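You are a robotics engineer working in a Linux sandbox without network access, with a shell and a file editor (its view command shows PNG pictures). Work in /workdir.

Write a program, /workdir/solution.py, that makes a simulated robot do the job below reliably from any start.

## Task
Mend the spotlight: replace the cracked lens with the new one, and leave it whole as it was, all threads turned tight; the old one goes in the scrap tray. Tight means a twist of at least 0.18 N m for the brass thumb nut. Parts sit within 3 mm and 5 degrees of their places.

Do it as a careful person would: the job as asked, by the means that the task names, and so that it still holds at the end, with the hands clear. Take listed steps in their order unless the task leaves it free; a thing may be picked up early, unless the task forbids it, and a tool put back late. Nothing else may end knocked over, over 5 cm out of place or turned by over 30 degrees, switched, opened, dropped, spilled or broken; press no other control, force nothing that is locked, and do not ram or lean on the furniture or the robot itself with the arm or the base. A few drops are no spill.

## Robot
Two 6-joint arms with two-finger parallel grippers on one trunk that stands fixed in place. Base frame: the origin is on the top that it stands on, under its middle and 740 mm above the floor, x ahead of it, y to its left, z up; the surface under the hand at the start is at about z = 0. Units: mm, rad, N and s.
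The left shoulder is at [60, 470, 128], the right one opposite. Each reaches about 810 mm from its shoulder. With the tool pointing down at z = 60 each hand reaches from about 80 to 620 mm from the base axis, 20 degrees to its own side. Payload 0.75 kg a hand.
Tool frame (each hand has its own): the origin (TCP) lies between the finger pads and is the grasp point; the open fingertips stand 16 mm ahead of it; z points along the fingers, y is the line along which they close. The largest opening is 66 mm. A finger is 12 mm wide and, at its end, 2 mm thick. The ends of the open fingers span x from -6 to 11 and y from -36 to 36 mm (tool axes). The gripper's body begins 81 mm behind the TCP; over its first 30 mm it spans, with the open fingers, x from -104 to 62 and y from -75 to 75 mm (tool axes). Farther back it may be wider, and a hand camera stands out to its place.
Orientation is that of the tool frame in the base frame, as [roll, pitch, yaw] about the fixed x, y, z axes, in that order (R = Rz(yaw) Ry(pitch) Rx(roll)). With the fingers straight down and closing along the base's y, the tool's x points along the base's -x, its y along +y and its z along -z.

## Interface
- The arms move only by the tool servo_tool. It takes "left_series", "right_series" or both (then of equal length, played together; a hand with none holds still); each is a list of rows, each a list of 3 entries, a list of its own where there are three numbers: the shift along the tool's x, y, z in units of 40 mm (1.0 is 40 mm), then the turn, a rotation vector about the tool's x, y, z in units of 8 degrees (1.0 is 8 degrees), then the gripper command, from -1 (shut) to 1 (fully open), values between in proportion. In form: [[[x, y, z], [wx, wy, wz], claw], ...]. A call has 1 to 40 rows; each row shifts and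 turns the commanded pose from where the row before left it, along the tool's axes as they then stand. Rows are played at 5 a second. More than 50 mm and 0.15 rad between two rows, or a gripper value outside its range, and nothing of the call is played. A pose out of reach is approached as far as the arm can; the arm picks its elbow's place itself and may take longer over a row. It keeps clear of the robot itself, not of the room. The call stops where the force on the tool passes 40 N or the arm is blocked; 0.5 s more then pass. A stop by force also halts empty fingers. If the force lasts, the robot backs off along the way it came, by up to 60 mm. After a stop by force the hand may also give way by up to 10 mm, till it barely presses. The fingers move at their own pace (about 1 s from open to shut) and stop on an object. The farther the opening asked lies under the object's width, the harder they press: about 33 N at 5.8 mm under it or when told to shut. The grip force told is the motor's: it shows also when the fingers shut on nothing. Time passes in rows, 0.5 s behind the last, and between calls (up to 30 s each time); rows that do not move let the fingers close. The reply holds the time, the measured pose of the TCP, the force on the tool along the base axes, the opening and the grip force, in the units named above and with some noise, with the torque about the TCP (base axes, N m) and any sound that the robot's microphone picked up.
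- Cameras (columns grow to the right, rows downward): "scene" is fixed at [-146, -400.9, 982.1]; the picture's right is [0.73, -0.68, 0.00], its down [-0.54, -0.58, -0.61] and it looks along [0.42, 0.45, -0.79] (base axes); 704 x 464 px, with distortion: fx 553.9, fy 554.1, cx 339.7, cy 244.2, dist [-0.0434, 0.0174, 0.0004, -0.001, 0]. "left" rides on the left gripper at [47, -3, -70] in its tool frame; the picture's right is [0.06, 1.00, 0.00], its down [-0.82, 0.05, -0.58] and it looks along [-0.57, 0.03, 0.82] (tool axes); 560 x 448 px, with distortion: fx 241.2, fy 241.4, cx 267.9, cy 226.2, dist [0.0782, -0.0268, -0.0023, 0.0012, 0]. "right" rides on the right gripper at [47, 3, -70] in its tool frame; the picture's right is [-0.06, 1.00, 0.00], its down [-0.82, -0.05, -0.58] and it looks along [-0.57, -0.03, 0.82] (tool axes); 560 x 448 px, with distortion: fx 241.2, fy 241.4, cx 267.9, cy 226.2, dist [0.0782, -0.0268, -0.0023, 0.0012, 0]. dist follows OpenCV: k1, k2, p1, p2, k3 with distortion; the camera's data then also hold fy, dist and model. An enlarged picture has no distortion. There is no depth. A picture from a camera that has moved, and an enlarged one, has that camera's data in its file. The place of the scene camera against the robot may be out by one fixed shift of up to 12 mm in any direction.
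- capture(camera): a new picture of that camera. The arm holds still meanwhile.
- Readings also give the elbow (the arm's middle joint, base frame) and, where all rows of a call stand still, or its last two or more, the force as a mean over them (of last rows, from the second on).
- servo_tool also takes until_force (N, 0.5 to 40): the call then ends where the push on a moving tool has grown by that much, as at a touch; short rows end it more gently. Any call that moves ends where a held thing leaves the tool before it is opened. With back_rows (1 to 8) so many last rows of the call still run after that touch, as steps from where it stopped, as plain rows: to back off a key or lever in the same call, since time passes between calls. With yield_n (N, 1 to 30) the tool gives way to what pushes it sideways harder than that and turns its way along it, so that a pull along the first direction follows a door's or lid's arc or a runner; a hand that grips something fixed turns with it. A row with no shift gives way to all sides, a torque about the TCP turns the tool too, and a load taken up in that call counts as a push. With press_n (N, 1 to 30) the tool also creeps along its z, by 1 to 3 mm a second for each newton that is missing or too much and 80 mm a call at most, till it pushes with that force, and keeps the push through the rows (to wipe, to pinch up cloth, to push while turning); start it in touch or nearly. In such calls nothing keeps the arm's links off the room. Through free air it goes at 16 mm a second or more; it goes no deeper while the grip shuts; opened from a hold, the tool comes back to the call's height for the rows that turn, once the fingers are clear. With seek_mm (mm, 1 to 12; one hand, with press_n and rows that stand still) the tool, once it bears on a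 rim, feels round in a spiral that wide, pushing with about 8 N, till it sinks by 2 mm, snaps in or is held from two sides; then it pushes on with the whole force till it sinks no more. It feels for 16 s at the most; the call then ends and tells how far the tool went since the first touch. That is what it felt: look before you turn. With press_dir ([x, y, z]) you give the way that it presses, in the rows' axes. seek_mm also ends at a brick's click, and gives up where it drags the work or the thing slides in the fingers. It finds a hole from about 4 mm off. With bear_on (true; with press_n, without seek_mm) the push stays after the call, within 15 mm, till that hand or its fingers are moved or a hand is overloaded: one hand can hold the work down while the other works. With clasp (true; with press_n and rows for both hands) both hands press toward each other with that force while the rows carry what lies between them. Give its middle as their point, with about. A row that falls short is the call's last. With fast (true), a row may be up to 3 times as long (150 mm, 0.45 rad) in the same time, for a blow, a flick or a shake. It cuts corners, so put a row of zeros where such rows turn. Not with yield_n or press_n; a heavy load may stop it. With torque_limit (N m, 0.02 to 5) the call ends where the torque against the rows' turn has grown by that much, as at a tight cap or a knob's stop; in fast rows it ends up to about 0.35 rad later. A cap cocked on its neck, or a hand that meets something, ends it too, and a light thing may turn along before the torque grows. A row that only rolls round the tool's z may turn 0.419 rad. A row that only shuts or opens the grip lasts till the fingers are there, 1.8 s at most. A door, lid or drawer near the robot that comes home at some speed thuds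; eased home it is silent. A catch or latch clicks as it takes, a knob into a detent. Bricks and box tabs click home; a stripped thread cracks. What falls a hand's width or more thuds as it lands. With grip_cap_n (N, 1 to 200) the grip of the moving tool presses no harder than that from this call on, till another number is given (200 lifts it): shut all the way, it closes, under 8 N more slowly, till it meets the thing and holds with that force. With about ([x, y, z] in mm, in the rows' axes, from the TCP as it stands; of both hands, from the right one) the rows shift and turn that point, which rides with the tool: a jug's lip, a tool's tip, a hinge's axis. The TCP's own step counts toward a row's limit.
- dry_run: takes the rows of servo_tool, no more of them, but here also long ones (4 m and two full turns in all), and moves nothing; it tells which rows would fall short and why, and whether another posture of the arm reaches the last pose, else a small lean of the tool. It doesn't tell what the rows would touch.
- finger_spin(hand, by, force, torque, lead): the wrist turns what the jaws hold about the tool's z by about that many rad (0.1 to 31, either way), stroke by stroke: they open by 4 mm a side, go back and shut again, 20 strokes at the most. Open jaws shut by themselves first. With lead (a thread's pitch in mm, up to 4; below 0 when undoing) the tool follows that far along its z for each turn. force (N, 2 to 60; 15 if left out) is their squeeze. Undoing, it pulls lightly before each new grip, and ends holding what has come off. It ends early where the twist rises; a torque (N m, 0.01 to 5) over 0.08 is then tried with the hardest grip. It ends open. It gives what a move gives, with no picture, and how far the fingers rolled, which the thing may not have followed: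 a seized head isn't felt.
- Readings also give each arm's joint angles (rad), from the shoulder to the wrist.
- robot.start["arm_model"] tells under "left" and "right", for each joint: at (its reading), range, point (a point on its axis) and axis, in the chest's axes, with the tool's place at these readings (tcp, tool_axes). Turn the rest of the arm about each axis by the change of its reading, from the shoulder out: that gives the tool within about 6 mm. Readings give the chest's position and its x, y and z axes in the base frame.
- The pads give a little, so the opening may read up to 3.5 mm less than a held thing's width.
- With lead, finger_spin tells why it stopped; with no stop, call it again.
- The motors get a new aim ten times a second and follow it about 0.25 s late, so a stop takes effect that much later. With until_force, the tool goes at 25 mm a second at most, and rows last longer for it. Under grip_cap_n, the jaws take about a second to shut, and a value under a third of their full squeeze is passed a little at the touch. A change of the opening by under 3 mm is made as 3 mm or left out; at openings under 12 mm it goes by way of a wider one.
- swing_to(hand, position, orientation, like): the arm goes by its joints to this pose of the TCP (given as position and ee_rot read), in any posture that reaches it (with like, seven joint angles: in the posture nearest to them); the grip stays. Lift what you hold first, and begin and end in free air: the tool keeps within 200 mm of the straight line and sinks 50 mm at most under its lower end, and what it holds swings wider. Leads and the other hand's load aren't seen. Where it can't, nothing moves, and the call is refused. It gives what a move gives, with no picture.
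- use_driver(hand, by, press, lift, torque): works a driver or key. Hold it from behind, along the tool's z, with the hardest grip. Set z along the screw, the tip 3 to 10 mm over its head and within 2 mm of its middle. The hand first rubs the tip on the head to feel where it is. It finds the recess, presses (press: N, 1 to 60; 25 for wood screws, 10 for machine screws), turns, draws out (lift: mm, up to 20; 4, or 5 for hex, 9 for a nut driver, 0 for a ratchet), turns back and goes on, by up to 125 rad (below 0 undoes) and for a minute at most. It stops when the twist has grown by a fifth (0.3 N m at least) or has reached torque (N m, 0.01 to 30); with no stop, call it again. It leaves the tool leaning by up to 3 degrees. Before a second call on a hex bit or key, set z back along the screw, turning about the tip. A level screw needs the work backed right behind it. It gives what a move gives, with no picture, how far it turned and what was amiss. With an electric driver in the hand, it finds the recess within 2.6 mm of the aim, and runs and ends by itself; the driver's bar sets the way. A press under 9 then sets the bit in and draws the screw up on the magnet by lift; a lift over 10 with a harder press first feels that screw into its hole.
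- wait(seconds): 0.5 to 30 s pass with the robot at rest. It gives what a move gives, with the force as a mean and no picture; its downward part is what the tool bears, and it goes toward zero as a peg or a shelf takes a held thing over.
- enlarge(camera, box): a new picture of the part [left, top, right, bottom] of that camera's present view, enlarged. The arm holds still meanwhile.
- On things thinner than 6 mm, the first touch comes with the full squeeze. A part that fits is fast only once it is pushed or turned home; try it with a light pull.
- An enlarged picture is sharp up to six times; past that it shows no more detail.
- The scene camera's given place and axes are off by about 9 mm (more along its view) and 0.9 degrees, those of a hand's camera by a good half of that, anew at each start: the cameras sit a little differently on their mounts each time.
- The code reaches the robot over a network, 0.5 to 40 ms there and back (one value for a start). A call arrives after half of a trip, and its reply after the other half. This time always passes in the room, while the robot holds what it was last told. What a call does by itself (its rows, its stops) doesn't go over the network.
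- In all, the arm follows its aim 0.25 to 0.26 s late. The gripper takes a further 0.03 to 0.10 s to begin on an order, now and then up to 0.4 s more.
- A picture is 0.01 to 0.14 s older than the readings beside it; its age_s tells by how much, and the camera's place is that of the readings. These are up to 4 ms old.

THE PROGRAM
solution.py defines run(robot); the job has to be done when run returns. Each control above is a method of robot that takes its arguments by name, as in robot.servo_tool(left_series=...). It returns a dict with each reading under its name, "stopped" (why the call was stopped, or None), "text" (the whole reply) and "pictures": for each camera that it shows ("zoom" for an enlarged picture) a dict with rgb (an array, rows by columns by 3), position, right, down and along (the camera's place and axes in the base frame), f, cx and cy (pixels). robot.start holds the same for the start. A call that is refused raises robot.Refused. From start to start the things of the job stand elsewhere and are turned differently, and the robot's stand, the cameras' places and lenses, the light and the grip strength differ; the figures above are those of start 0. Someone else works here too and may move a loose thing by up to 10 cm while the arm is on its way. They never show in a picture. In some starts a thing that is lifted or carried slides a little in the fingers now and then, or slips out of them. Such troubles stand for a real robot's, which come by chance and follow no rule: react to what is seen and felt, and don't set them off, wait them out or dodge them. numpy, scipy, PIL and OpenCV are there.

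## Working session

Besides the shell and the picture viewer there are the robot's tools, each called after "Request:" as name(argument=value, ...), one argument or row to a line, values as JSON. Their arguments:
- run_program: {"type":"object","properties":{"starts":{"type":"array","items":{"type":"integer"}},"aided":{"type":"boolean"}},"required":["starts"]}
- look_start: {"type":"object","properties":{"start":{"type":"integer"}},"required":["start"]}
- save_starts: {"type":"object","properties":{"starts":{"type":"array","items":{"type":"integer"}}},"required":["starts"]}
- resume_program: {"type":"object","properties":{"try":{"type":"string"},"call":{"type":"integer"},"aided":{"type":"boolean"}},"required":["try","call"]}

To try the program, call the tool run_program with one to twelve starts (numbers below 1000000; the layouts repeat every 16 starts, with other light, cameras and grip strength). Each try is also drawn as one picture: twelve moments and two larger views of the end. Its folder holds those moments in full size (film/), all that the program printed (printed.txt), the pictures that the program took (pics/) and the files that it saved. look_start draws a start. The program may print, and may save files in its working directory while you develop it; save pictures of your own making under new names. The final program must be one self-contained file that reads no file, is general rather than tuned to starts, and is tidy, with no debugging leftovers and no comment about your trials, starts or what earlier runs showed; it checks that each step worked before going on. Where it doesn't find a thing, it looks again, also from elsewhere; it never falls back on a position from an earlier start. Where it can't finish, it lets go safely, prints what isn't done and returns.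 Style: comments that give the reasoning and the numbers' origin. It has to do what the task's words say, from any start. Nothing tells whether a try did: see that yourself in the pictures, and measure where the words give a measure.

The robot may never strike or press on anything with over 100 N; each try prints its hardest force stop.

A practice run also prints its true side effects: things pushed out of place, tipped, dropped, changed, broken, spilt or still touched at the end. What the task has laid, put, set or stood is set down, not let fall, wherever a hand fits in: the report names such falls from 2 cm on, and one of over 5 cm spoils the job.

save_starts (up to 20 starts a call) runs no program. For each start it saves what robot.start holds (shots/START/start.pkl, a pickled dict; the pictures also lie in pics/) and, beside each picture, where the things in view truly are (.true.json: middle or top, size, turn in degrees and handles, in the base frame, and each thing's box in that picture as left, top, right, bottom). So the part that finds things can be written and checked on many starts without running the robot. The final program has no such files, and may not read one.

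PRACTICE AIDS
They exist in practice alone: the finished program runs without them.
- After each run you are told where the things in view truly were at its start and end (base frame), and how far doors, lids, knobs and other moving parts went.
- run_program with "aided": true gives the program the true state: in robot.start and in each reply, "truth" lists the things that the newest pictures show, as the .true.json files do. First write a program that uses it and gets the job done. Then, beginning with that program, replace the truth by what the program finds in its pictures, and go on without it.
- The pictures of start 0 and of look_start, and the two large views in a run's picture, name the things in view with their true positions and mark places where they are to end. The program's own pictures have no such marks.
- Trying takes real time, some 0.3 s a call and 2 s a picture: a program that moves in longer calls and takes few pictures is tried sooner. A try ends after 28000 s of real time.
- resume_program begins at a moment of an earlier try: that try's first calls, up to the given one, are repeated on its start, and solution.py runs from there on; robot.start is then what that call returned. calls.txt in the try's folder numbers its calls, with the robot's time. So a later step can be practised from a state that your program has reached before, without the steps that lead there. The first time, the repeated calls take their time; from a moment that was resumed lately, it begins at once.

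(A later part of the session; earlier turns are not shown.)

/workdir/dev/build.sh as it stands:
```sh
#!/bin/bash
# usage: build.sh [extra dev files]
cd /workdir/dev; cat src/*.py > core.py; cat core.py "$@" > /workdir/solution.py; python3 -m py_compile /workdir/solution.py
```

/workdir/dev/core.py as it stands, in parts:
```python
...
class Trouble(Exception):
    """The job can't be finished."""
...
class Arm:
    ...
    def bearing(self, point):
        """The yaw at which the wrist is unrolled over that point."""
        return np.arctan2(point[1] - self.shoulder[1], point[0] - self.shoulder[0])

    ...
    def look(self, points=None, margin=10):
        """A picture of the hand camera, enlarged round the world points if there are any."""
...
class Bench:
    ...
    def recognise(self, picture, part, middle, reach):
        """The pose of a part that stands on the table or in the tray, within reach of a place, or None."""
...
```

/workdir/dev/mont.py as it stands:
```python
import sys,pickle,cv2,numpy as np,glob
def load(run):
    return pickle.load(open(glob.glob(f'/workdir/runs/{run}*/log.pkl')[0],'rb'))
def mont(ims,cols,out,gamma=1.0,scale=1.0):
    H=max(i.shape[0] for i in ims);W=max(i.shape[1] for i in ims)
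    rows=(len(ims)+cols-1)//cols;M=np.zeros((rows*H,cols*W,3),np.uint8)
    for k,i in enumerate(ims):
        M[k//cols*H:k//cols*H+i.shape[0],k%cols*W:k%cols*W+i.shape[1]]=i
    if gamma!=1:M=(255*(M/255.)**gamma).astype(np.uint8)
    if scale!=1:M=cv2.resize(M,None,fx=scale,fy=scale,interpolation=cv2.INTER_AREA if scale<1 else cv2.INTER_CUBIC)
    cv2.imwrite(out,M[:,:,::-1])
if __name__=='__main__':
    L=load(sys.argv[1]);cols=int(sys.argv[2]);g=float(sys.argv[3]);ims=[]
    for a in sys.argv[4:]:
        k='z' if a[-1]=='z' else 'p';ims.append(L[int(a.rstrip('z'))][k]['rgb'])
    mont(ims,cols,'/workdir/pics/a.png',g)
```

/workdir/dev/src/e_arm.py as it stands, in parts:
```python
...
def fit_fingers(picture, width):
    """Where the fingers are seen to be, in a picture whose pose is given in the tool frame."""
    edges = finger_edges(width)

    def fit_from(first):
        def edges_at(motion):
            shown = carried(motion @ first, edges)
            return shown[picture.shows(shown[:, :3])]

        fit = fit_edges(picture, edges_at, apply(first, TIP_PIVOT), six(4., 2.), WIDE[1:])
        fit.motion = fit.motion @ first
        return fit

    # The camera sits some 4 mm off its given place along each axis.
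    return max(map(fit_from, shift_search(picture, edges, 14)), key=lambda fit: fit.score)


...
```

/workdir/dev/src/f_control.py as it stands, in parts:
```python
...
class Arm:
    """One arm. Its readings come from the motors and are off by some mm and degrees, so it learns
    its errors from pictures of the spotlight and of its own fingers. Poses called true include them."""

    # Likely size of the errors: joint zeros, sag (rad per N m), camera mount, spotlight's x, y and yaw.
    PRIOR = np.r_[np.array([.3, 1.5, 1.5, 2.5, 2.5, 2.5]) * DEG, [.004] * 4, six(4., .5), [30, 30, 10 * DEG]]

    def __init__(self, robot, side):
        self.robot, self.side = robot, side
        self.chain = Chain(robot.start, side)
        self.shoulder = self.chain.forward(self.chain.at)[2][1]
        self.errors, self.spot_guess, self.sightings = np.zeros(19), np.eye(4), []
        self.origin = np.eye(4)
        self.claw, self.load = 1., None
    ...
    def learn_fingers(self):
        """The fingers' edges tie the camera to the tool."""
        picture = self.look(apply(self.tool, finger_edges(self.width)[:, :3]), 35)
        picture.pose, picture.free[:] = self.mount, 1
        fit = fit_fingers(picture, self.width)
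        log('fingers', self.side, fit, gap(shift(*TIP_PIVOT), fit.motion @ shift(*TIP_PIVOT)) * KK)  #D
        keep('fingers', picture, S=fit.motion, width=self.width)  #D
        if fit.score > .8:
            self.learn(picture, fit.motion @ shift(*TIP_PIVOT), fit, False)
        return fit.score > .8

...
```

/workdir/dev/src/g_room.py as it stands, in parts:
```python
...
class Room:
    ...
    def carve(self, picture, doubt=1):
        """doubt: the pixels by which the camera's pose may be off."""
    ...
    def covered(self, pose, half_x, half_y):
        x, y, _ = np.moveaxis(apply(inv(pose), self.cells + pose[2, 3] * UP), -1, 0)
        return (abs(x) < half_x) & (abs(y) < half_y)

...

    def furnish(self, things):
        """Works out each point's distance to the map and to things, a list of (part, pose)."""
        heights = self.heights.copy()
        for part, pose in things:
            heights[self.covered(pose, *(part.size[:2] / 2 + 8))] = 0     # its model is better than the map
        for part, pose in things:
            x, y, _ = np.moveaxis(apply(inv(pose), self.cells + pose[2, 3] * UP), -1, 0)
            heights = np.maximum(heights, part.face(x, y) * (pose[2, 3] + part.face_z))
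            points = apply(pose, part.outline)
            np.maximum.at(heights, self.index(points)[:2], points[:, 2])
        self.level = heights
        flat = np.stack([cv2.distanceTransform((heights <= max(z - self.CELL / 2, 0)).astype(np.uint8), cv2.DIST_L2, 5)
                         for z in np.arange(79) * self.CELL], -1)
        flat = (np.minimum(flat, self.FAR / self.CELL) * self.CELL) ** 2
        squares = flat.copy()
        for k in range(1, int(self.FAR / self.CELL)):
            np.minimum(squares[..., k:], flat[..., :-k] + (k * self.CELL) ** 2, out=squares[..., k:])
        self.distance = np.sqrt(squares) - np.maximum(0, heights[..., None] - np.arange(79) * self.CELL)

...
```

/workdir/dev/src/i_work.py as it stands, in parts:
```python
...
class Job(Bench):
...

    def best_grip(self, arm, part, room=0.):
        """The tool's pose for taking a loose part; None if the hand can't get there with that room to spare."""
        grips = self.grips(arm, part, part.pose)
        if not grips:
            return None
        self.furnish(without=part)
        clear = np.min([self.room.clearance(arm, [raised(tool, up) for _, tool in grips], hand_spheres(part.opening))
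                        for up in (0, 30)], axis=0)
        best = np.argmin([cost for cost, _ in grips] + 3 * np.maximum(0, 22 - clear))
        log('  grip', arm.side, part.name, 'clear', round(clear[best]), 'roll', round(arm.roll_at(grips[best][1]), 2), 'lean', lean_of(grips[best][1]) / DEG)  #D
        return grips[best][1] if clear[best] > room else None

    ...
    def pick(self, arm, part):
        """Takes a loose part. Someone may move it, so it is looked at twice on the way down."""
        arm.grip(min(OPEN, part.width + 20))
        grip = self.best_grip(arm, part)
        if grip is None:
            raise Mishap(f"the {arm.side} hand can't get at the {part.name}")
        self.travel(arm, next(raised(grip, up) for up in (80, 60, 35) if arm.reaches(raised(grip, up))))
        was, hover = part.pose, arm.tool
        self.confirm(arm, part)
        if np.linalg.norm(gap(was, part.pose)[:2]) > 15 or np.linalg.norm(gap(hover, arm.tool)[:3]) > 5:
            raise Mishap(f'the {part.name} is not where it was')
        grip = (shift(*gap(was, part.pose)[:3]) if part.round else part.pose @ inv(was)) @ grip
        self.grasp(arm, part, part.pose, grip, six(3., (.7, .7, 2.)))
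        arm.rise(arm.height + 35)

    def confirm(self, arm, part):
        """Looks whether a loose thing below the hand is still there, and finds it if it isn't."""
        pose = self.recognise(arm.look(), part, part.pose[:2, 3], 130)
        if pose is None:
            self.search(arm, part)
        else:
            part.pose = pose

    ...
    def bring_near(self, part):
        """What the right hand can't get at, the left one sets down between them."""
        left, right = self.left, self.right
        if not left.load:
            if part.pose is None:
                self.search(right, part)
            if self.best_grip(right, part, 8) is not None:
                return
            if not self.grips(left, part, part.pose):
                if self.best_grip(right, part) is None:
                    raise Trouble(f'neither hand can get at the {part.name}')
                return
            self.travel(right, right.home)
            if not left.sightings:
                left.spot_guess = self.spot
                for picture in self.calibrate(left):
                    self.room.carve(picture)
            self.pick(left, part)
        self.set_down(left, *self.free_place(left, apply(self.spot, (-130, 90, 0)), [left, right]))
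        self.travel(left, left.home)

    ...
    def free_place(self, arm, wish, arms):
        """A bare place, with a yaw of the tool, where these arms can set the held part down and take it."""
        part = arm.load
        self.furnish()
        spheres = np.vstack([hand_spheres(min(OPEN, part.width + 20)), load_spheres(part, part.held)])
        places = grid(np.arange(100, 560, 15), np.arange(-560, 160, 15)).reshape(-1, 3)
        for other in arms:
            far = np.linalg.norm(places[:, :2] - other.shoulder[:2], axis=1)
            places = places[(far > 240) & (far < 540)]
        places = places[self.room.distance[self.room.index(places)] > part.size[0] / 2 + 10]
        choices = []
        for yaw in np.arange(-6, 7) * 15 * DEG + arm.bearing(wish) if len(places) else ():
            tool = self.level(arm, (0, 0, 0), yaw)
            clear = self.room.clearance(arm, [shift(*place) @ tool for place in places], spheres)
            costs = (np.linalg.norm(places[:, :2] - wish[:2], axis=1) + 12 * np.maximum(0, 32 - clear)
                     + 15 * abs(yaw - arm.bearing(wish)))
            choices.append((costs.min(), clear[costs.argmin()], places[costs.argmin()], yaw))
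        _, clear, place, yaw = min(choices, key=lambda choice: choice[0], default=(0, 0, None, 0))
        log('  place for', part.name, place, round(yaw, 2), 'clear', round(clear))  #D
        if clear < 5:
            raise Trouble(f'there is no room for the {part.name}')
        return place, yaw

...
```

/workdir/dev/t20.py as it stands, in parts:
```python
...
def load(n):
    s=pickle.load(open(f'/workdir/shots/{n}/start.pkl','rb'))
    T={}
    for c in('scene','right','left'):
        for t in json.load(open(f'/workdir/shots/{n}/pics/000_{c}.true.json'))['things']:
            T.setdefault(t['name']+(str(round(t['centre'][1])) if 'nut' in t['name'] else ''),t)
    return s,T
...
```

```bash
cd /workdir/dev; sed -i 's/shift_search(picture, edges, 14)/shift_search(picture, edges, 18)/; s/# The camera sits some 4 mm off its given place along each axis./# The camera sits some 5 mm off its given place, and more along its view./' src/e_arm.py; sed -i 's/six(4., .5), \[30, 30/six(6., .5), [30, 30/; s/finger_edges(self.width)\[:, :3\]), 35)/finger_edges(self.width)[:, :3]), 45)/' src/f_control.py; ./build.sh devtools.py; grep -n -A40 "STEP take the shade" ../runs/025_start17/log.txt | cut -c1-260
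```

```text
131:[ 209  347.0] STEP take the shade off
132-[ 210  348.0]   travel right [ 157.71 -234.46   65.02] -> [289.69 -79.11 224.  ] roll 1.04 n 43 top 251 min 28 [32, 32, 32, 32, 32, 32, 32, 32, 32, 32, 32, 32, 32, 32, 32, 32, 32, 32, 32, 32, 32, 28]
133-[ 213  356.2] sight right fit(0.57 n697) [-0.16 -0.88  0.77  0.42 -0.2   0.08]
134-[ 213  356.2]       pic 23 sight
135-[ 217  360.1]   measure shade 0.69 1 [-0.66 -0.91  0.39 -0.12 -0.19  0.13]
136-[ 217  360.1]       pic 24 measure shade
137-[ 220  363.1]   at grip [-1.38 -0.02  0.95  0.12 -0.15  0.26]
138-[ 221  364.6]   shut shade 57.0 [290.23 -80.27 178.45]
139-[ 222  367.3]   place for shade [ 280. -290.    0.] -0.08 clear 32
140-[ 222  367.3]   travel right [288.69 -81.75 218.47] -> [ 281.31 -290.04   70.05] roll 0.77 n 34 top 227 min 25 [25, 32, 30, 32, 31, 31, 32, 32, 32, 32, 32, 32, 32, 32, 32, 32, 32]
141-[ 223  370.2]   # servo_tool {} time: 370.2 | stopped in row 7 (right hand): the held thing left the tool; the commanded pose is now the measured one
142-[ 223  370.2] MISHAP the shade has left the fingers
143-[ 231  376.2] scene fit(0.74 n652) [-0.21  0.48 -2.22]
144-[ 231  376.2]       pic 25 scene
145-[ 231  376.2]   travel right [ 285.3  -203.15  272.47] -> [ 286.69 -201.92  230.  ] roll 0.0 n 10 top 272 min 32 [32, 32, 32, 32, 32]
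146-[ 234  381.0]   recognise shade 0.42 fit(0.14 n233) [95.1  59.42 -1.81]
147-[ 234  381.0]       pic 26 rec shade
148-[ 234  381.0]   recognise shade 0.41 fit(0.15 n254) [172.46  85.41  -1.13]
149-[ 234  381.0]       pic 27 rec shade
150-[ 234  381.0]   recognise shade 0.39 fit(0.28 n155) [316.46 -55.22   0.19]
151-[ 234  381.0]       pic 28 rec shade
152-[ 234  381.0]   travel right [ 288.63 -198.85  227.36] -> [ 286.69 -201.92  230.  ] roll 1.5 n 15 top 230 min 32 [32, 32, 32, 32, 32, 32, 32, 32]
153-[ 237  386.3]   travel right [ 287.32 -200.3   227.42] -> [ 250. -300.  230.] roll 0.0 n 17 top 230 min 32 [32, 32, 32, 32, 32, 32, 32, 32, 32]
154-[ 240  391.9]   travel right [ 250.06 -297.1   230.9 ] -> [ 450. -400.  230.] roll 0.0 n 21 top 231 min 26 [32, 32, 32, 32, 32, 32, 32, 32, 32, 32, 26]
155-[ 243  396.5]   travel right [ 450.56 -399.45  228.67] -> [ 450. -150.  230.] roll 0.0 n 23 top 230 min 21 [21, 28, 32, 32, 32, 32, 32, 32, 32, 32, 32, 30]
156-[ 246  401.4]   recognise shade 0.37 fit(0.42 n251) [511.55 -45.08  -4.37]
157-[ 246  401.4]       pic 29 rec shade
158-[ 246  401.4] TROUBLE neither hand can get at the shade
159-[ 249  403.5]   travel left [300.48 472.11 322.36] -> [300.24 469.17 324.27] roll 0.0 n 2 top 324 min 32 [32]
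160-[ 253  406.6]   travel right [ 451.5  -152.92  230.26] -> [ 299.42 -189.38  350.2 ] roll 0.86 n 20 top 350 min 31 [31, 32, 32, 32, 32, 32, 32, 32, 32, 32]
161-[ 254  409.6] END
```

View /workdir/runs/025_start17/film.png

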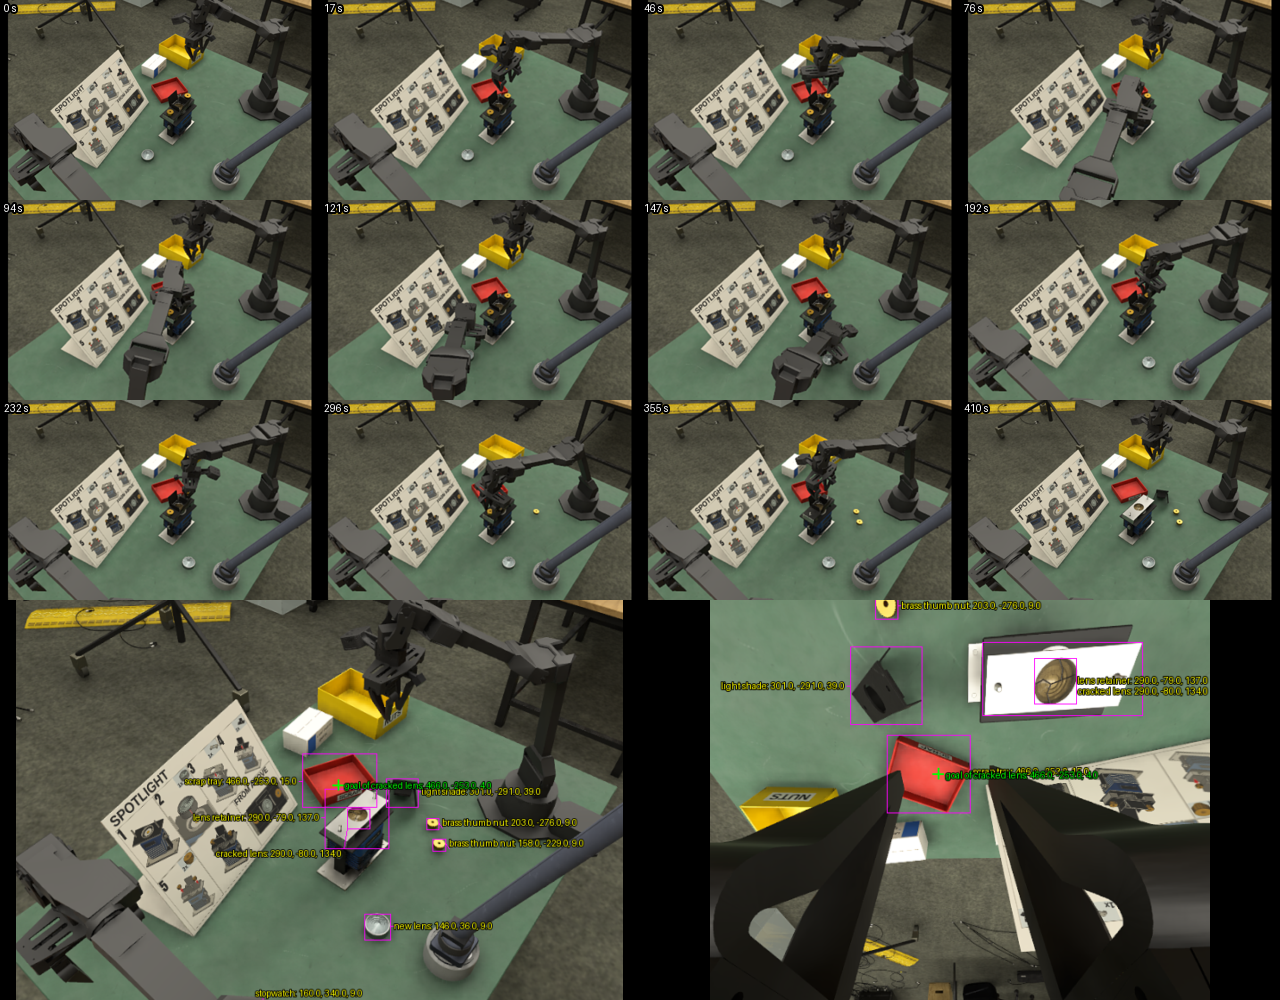

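```bash
cd /workdir/runs/025_start17; ls | grep -v '^k[0-9]'; ls pics | tail -30; sed -n 220,256p calls.txt | cut -c1-200
```

```text
calls.txt
film
film.png
log.txt
map.png
pics
printed.txt
s10.ck
s11.ck
s8.ck
s9.ck
solution.py
start.pkl
179_zoom.json
179_zoom.png
193_zoom.json
193_zoom.png
233_zoom.json
233_zoom.png
246_zoom.json
246_zoom.png
250_zoom.json
250_zoom.png
259_left.json
259_left.png
264_right.json
264_right.png
265_scene.json
265_scene.png
268_right.json
268_right.png
271_right.json
271_right.png
274_right.json
274_right.png
278_right.json
278_right.png
281_right.json
281_right.png
284_left.json
284_left.png
288_right.json
288_right.png
220 363.1 s servo_tool
221 364.6 s servo_tool
222 367.3 s servo_tool
223 370.2 s servo_tool
224 370.9 s servo_tool
225 371.9 s wait
226 372.0 s capture
227 373.2 s servo_tool
228 375.2 s servo_tool
229 376.2 s wait
230 376.3 s capture
231 376.4 s capture
232 379.9 s servo_tool
233 381.0 s wait
234 381.0 s capture
235 385.3 s servo_tool
236 386.3 s wait
237 386.3 s capture
238 390.9 s servo_tool
239 391.9 s wait
240 392.0 s capture
241 395.4 s servo_tool
242 396.5 s wait
243 396.5 s capture
244 400.3 s servo_tool
245 401.4 s wait
246 401.4 s capture
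247 402.5 s servo_tool
248 403.5 s wait
249 403.6 s capture
250 404.6 s servo_tool
251 405.6 s servo_tool
252 406.6 s wait
253 406.7 s capture
254 409.6 s servo_tool
```

```bash
cd /workdir/dev; python3 - <<'EOF'
from mont import mont
import cv2,numpy as np
ims=[(255*(cv2.imread(f'/workdir/runs/025_start17/pics/{n}_right.png')[...,::-1]/255.)**.6).astype(np.uint8) for n in(264,268,271,274)]
mont(ims,2,'/workdir/pics/a.png')
EOF
```

```text
(no output)
```

View /workdir/pics/a.png

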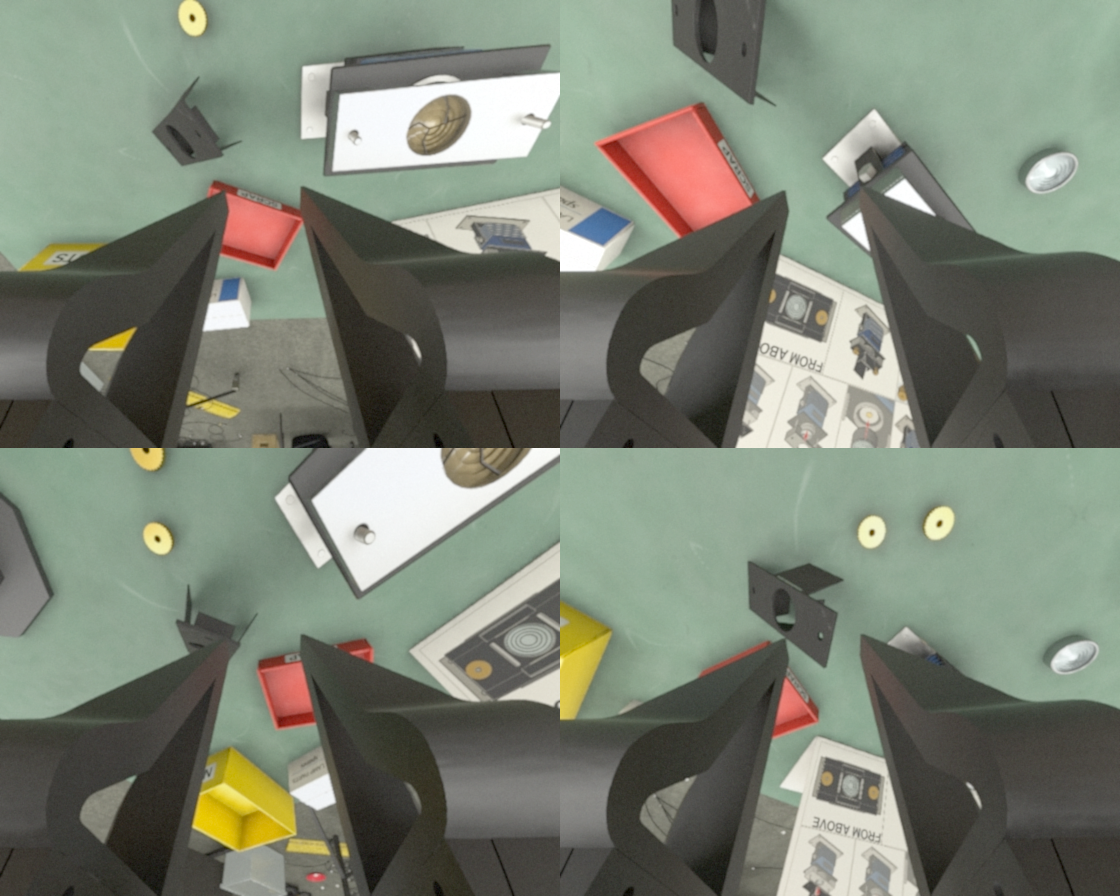

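```bash
cd /workdir/runs; for r in 024_start5 024_start10 025_start25; do echo == $r; grep -B5 -A3 "left the fingers" $r/log.txt | cut -c1-190; done; grep -A30 "STEP put the cracked" 025_start25/log.txt | cut -c1-250
```

```text
== 024_start5
[ 345  510.3]   measure right nut 0.77 3 [ 0.39  1.81 -0.69  0.47  0.53  0.01]
[ 345  510.3]       pic 38 measure right nut
[ 348  513.2]   at grip [ 0.43  0.23 -0.84 -0.05 -0.32 -0.12]
[ 349  514.4]   shut right nut 24.5 [ 158.77 -231.01   22.  ]
[ 350  516.5]   # servo_tool {} time: 516.5 | stopped in row 5 (right hand): the held thing left the tool; the commanded pose is now the measured one
[ 350  516.5] MISHAP the right nut has left the fingers
[ 354  519.9] scene fit(0.71 n864) [-16.14  14.21  -1.71]
[ 354  519.9]       pic 39 scene
[ 354  519.9]   travel right [ 155.81 -237.55   90.05] -> [ 157.63 -234.91  230.  ] roll 0.0 n 6 top 230 clear [32, 32, 32, 32, 32, 32]
== 024_start10
[ 486  741.3]   measure left nut 0.73 3 [ 1.42  1.76 -0.55  0.16  0.55  0.  ]
[ 486  741.3]       pic 55 measure left nut
[ 489  744.5]   at grip [-0.3  -0.78 -0.21 -0.05  0.17  0.1 ]
[ 490  746.1]   shut left nut 24.4 [ 266.6  -303.95   22.06]
[ 491  748.2]   # servo_tool {} time: 748.2 | stopped in row 5 (right hand): the held thing left the tool; the commanded pose is now the measured one
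[ 491  748.2] MISHAP the left nut has left the fingers
[ 495  751.6] scene fit(0.79 n1004) [-16.73  -0.89  -6.3 ]
[ 495  751.6]       pic 56 scene
[ 495  751.6]   travel right [ 256.63 -311.85   87.47] -> [ 260.45 -309.21  230.  ] roll 0.0 n 6 top 230 clear [32, 32, 32, 32, 32, 32]
== 025_start25
[ 178  316.5]   at grip [ 0.24 -0.5   0.26 -0.07  0.06 -0.26]
[ 179  317.9]   shut retainer 55.4 [290.12 -78.27 154.29]
[ 180  321.7]   place for retainer [ 115. -140.    0.] 0.96 clear 32
[ 180  321.7]   travel right [288.18 -80.97 204.79] -> [ 114.88 -140.13   69.21] roll 0.45 n 35 top 226 min 12 [12, 32, 30, 32, 32, 32, 32, 32, 32, 32, 32, 32, 32, 32, 32, 32, 32, 32]
[ 181  326.8]   # servo_tool {} time: 326.8 | heard: thud | stopped in row 17 (right hand): the held thing left the tool; the commanded pose is now the measured one
[ 181  326.8] MISHAP the retainer has left the fingers
[ 187  331.7] scene fit(0.74 n661) [  3.76 -12.22   7.86]
[ 187  331.7]       pic 18 scene
[ 187  331.7]   travel right [ 117.7  -140.8   139.41] -> [ 117.85 -138.59  230.  ] roll 0.0 n 10 top 230 min 32 [32, 32, 32, 32, 32]
[ 214  364.9] STEP put the cracked lens in the scrap tray
[ 215  365.6]   travel right [ 113.66 -144.32   66.85] -> [290.18 -78.77 197.5 ] roll 1.03 n 29 top 198 min 22 [25, 32, 32, 32, 32, 32, 32, 32, 32, 32, 32, 32, 32, 27, 24]
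[ 218  370.4] sight right fit(0.90 n563) [ 0.07  0.52  0.5  -0.04  0.24  0.07]
[ 218  370.4]       pic 23 sight
[ 222  374.0]   measure cracked lens 0.87 3 [0.25 0.62 0.58 0.05 0.21 0.  ]
[ 222  374.0]       pic 24 measure cracked lens
[ 225  376.9]   at grip [ 0.01  0.43  1.06  0.06 -0.01  0.1 ]
[ 226  378.4]   shut cracked lens 50.6 [290.12 -78.91 151.15]
[ 227  380.5]   travel right [289.29 -80.33 173.69] -> [ 429.42 -333.34  170.  ] roll 0.0 n 35 top 213 min 20 [20, 28, 32, 25, 25, 27, 32, 32, 32, 32, 32, 32, 32, 32, 32, 32, 28, 27]
[ 230  385.9]   recognise scrap tray 0.34 [ 485.69 -312.53]
[ 230  385.9]   travel right [ 427.09 -331.55  171.47] -> [ 485.45 -312.52   69.57] roll 0.27 n 12 top 171 min -15 [27, 17, 7, -7, -14, -14]
[ 230  385.9] MISHAP the right hand has no free way
[ 234  390.0]   travel right [ 425.14 -332.35  204.26] -> [ 429.42 -333.34  170.  ] roll 0.0 n 5 top 204 min 27 [31, 27, 27]
[ 237  392.8]   recognise scrap tray 0.35 [ 485.69 -312.53]
[ 237  392.8]   travel right [ 426.17 -331.26  169.62] -> [ 485.46 -312.5    69.57] roll 0.35 n 12 top 170 min -10 [29, 17, 8, -4, -9, -9]
[ 237  392.8] MISHAP the right hand has no free way
[ 241  397.0]   travel right [ 425.95 -331.57  204.21] -> [ 429.42 -333.34  170.  ] roll 0.0 n 5 top 204 min 27 [31, 27, 27]
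[ 244  399.7]   recognise scrap tray 0.35 [ 485.69 -312.53]
[ 244  399.7]   travel right [ 427.94 -332.64  168.47] -> [ 485.46 -312.5    69.57] roll 0.35 n 12 top 168 min -10 [27, 17, 8, -4, -9, -9]
[ 244  399.7] MISHAP the right hand has no free way
[ 248  403.8]   travel right [ 427.11 -333.12  204.56] -> [ 429.42 -333.34  170.  ] roll 0.0 n 5 top 205 min 27 [31, 27, 27]
[ 251  406.6]   recognise scrap tray 0.35 [ 485.69 -312.53]
[ 251  406.6]   travel right [ 428.23 -332.46  169.93] -> [ 485.46 -312.5    69.57] roll 0.35 n 12 top 170 min -10 [27, 17, 8, -4, -9, -9]
[ 251  406.6] MISHAP the right hand has no free way
[ 255  410.9]   travel right [ 427.27 -332.79  206.54] -> [ 429.42 -333.34  170.  ] roll 0.0 n 5 top 207 min 27 [31, 27, 27]
[ 258  413.6]   recognise scrap tray 0.35 [ 485.69 -312.53]
[ 258  413.6]   travel right [ 429.05 -334.13  169.5 ] -> [ 485.46 -312.5    69.57] roll 0.35 n 12 top 169 min -10 [27, 17, 4, -4, -9, -9]
[ 258  413.6] MISHAP the right hand has no free way
[ 262  417.8]   travel right [ 428.02 -333.99  203.95] -> [ 429.42 -333.34  170.  ] roll 0.0 n 5 top 204 min 32 [32, 32, 32]
[ 265  420.6]   recognise scrap tray 0.35 [ 485.69 -312.53]
[ 265  420.6]   travel right [ 430.25 -332.87  168.3 ] -> [ 485.46 -312.5    69.57] roll 0.35 n 12 top 168 min -10 [32, 27, 13, 4, -4, -9]
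```

View /workdir/runs/025_start25/map.png

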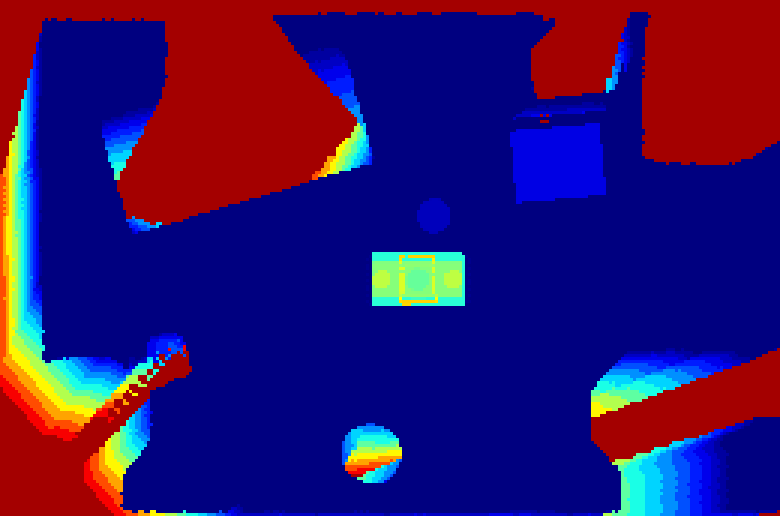

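View /workdir/runs/025_start25/film.png

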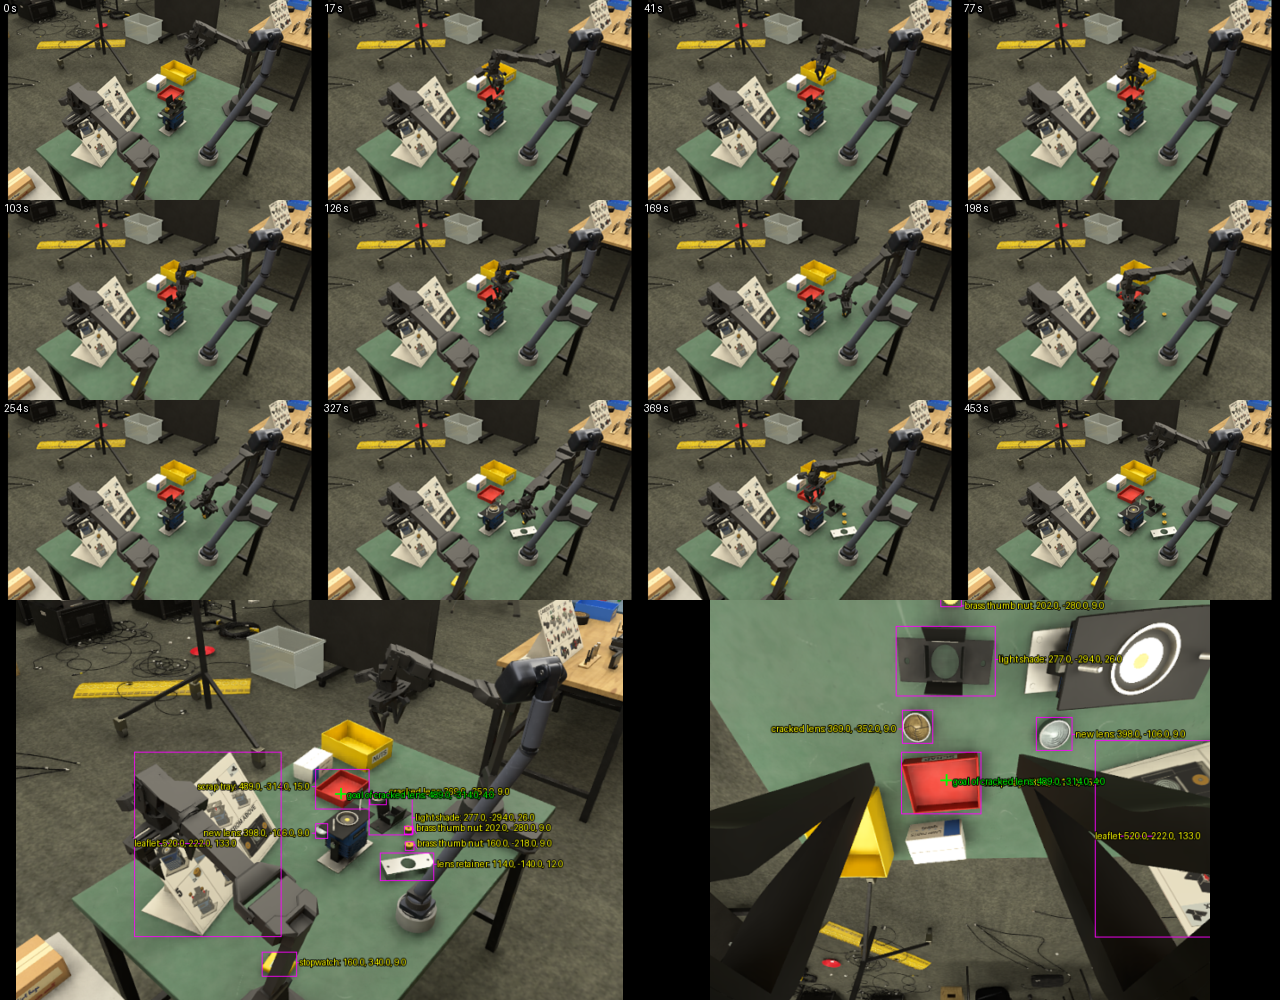

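```bash
cd /workdir/runs; grep -H "grip right new lens\|grip left new" 025_start2[23]/log.txt | cut -c1-150; grep "place for" 025_start23/log.txt; grep -B6 -A1 MISHAP 025_start19/log.txt | grep -v ' pic ' | cut -c1-190; python3 -c "
import pickle;s=pickle.load(open('025_start19/start.pkl','rb'));m=s['arm_model']['right']
for k in m:print(k,m[k])"
```

```text
025_start22/log.txt:[  46   59.8]   grip right new lens clear 8 roll -1.87 lean [ 0. -0.  0.]
025_start22/log.txt:[  89  119.4]   grip left new lens clear 8 roll 1.53 lean [ 0. -0.  0.]
025_start22/log.txt:[ 292  460.1]   grip right new lens clear 27 roll -0.49 lean [ 0. -0.  0.]
025_start22/log.txt:[ 293  461.2]   grip right new lens clear 27 roll -0.49 lean [ 0. -0.  0.]
025_start23/log.txt:[  50   66.3]   grip right new lens clear 18 roll -1.57 lean [ 0. -0.  0.]
025_start23/log.txt:[ 225  370.6]   grip right new lens clear 8 roll -2.35 lean [ 0. -0.  0.]
[  86  148.0]   place for right nut [ 190. -260.    0.] 0.44 clear 32
[ 133  240.2]   place for left nut [ 130. -230.    0.] 0.44 clear 32
[ 158  280.0]   place for shade [ 130. -140.    0.] 1.23 clear 32
[ 182  313.4]   place for retainer [ 430. -200.    0.] 0.44 clear 32
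[ 196  345.6]   travel right [ 303.24 -454.28   67.67] -> [287.12 -79.65 197.5 ] roll 1.04 n 49 top 212 min 25 [25, 32, 32, 32, 32, 32, 32, 32, 32, 32, 32, 32, 32, 32, 32, 32, 32, 32, 32, 30
[ 199  352.2] sight right fit(0.79 n599) [ 0.9   0.27  0.14  0.2  -0.02  0.03]
[ 203  355.8]   measure cracked lens 0.84 3 [ 0.74  0.65  0.12  0.2  -0.07 -0.  ]
[ 206  358.9]   at grip [ 1.38 -0.51 -0.32 -0.14  0.02 -0.17]
[ 207  364.9] MISHAP the fingers missed the cracked lens
[ 213  370.3]   travel right [288.72 -81.66 188.51] -> [287.19 -79.52 197.5 ] roll 1.04 n 2 top 198 min 20 [20]
--
[ 407  597.3]   sunk 1.52 tool [ 287.83 -139.94  173.26] lean [-1.04  0.92] aim-read [ 0.7   0.2   0.2  -1.39] F [-0.7 -3.  -0.7] M [ 0.17 -0.1   0.26] w 21.6 33.1 
[ 410  600.8]   miss [-1.57  0.95  3.67  0.68 -0.5   1.22]
[ 412  603.3]   # servo_tool {'torque_limit': 0.12} time: 603.3 | stopped in row 3 (right hand): the torque grew by the amount asked; the commanded pose is now the measured one
[ 413  604.2]     twist [0.   0.19] 21.6
[ 414  605.1]     twist [0.   0.19 0.32] 21.6
[ 414  605.1]   sunk 1.61 tool [ 289.35 -138.22  173.4 ] lean [-0.44  0.38] aim-read [ 0.    0.2   0.   -1.66] F [ 0.2 -1.7 -0.2] M [ 0.46 -0.06  0.42] w 21.6 33.0 
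[ 416  607.4] MISHAP the right nut binds before it is down
[ 422  613.0]   travel right [ 288.4  -139.53  244.39] -> [ 287.34 -139.62  219.5 ] roll 2.8 n 45 top 244 min 25 [32, 32, 32, 32, 32, 32, 32, 32, 32, 32, 29, 30, 30, 32, 32, 32, 30, 31, 26, 
at [0.64595, -0.05812, 0.0, 1.22121, -0.00052, 1.99805, 0.64368]
range [[-3.05433, 3.05433], [-1.81514, 1.22173], [0.0, 0.0], [0.03491, 3.10669], [-3.05433, 3.05433], [-1.8326, 2.19911], [-3.05433, 3.05433]]
point [[60.0, -470.0, -48.0], [60.0, -470.0, 0.0], [60.0, -470.0, 0.0], [93.6, -444.7, 303.0], [240.2, -334.2, 382.3], [313.5, -278.9, 421.9], [311.9, -280.2, 317.2]]
axis [[0.0, 0.0, 1.0], [-0.602, 0.7985, 0.0], [0.0, 0.0, 0.0], [-0.602, 0.7985, 0.0], [0.7331, 0.5527, 0.3964], [-0.6018, 0.7986, -0.0004], [-0.0155, -0.0122, -0.9998]]
slides [False, False, False, False, False, False, False]
tcp [310.5, -281.3, 222.2]
tool_axes [[-0.9999, -0.0012, 0.0147], [-0.0014, 0.9999, -0.0122], [-0.0147, -0.0122, -0.9998]]
```

```bash
cd /workdir/dev; cp -r src old/src_v2; python3 - <<'EOF'
def sub(f,a,b):
    s=open(f).read();assert s.count(a)==1,(f,a,s.count(a));open(f,'w').write(s.replace(a,b))
sub('src/g_room.py','''    def furnish(self, things):
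        """Works out each point's distance to the map and to things, a list of (part, pose)."""
        heights = self.heights.copy()
        for part, pose in things:
            heights[self.covered(pose, *(part.size[:2] / 2 + 8))] = 0     # its model is better than the map
''','''    def furnish(self, things):
        """Works out each point's distance to the map and to things, a list of (part, pose)."""
        heights = self.heights.copy()
        for part, pose in things:
            heights[self.covered(pose, *(part.size[:2] / 2 + 8))] = 0     # its model is better than the map
        heights = ndimage.grey_opening(heights, 3)      # what is this thin is only a gap between the views
''')
sub('src/i_work.py','''    def best_grip(self, arm, part, room=0.):
        """The tool's pose for taking a loose part; None if the hand can't get there with that room to spare."""
        grips = self.grips(arm, part, part.pose)
        if not grips:
            return None
''','''    def best_grip(self, arm, part):
        """The room that the hand has where it best takes a loose part, and the tool's pose there."""
        grips = self.grips(arm, part, part.pose)
        if not grips:
            return -np.inf, None
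''')
sub('src/i_work.py',"        return grips[best][1] if clear[best] > room else None","        return clear[best], grips[best][1]")
sub('src/i_work.py','''        grip = self.best_grip(arm, part)
        if grip is None:
''','''        room, grip = self.best_grip(arm, part)
        if room <= 0:
''')
sub('src/i_work.py','''            if self.best_grip(right, part, 8) is not None:
                return
            if not self.grips(left, part, part.pose):
                if self.best_grip(right, part) is None:
                    raise Trouble(f'neither hand can get at the {part.name}')
                return
''','''            room = self.best_grip(right, part)[0]
            if room > 8 or room + 4 >= self.best_grip(left, part)[0]:
                return
''')
sub('src/i_work.py','''        choices = []
        for yaw in np.arange(-6, 7)''','''        loose = np.array([[*other.pose[:2, 3], other.radius] for other in self.parts if other.pose is not None] + [[0, 0, 0]])
        # The fingers have to get round the other loose parts later on.
        apart = (np.linalg.norm(places[:, None, :2] - loose[:, :2], axis=2) - loose[:, 2]).min(1) - part.radius
        choices = []
        for yaw in np.arange(-6, 7)''')
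sub('src/i_work.py','''                     + 15 * abs(yaw - arm.bearing(wish)))''','''                     + 3 * np.maximum(0, 35 - apart) + 15 * abs(yaw - arm.bearing(wish)))''')
sub('src/i_work.py','''        pose = self.recognise(arm.look(), part, part.pose[:2, 3], 130)
''','''        picture = arm.look()
        self.room.carve(picture, doubt=2)
        pose = self.recognise(picture, part, part.pose[:2, 3], 130)
''')
EOF
./build.sh devtools.py
```

```text
(no output)
```

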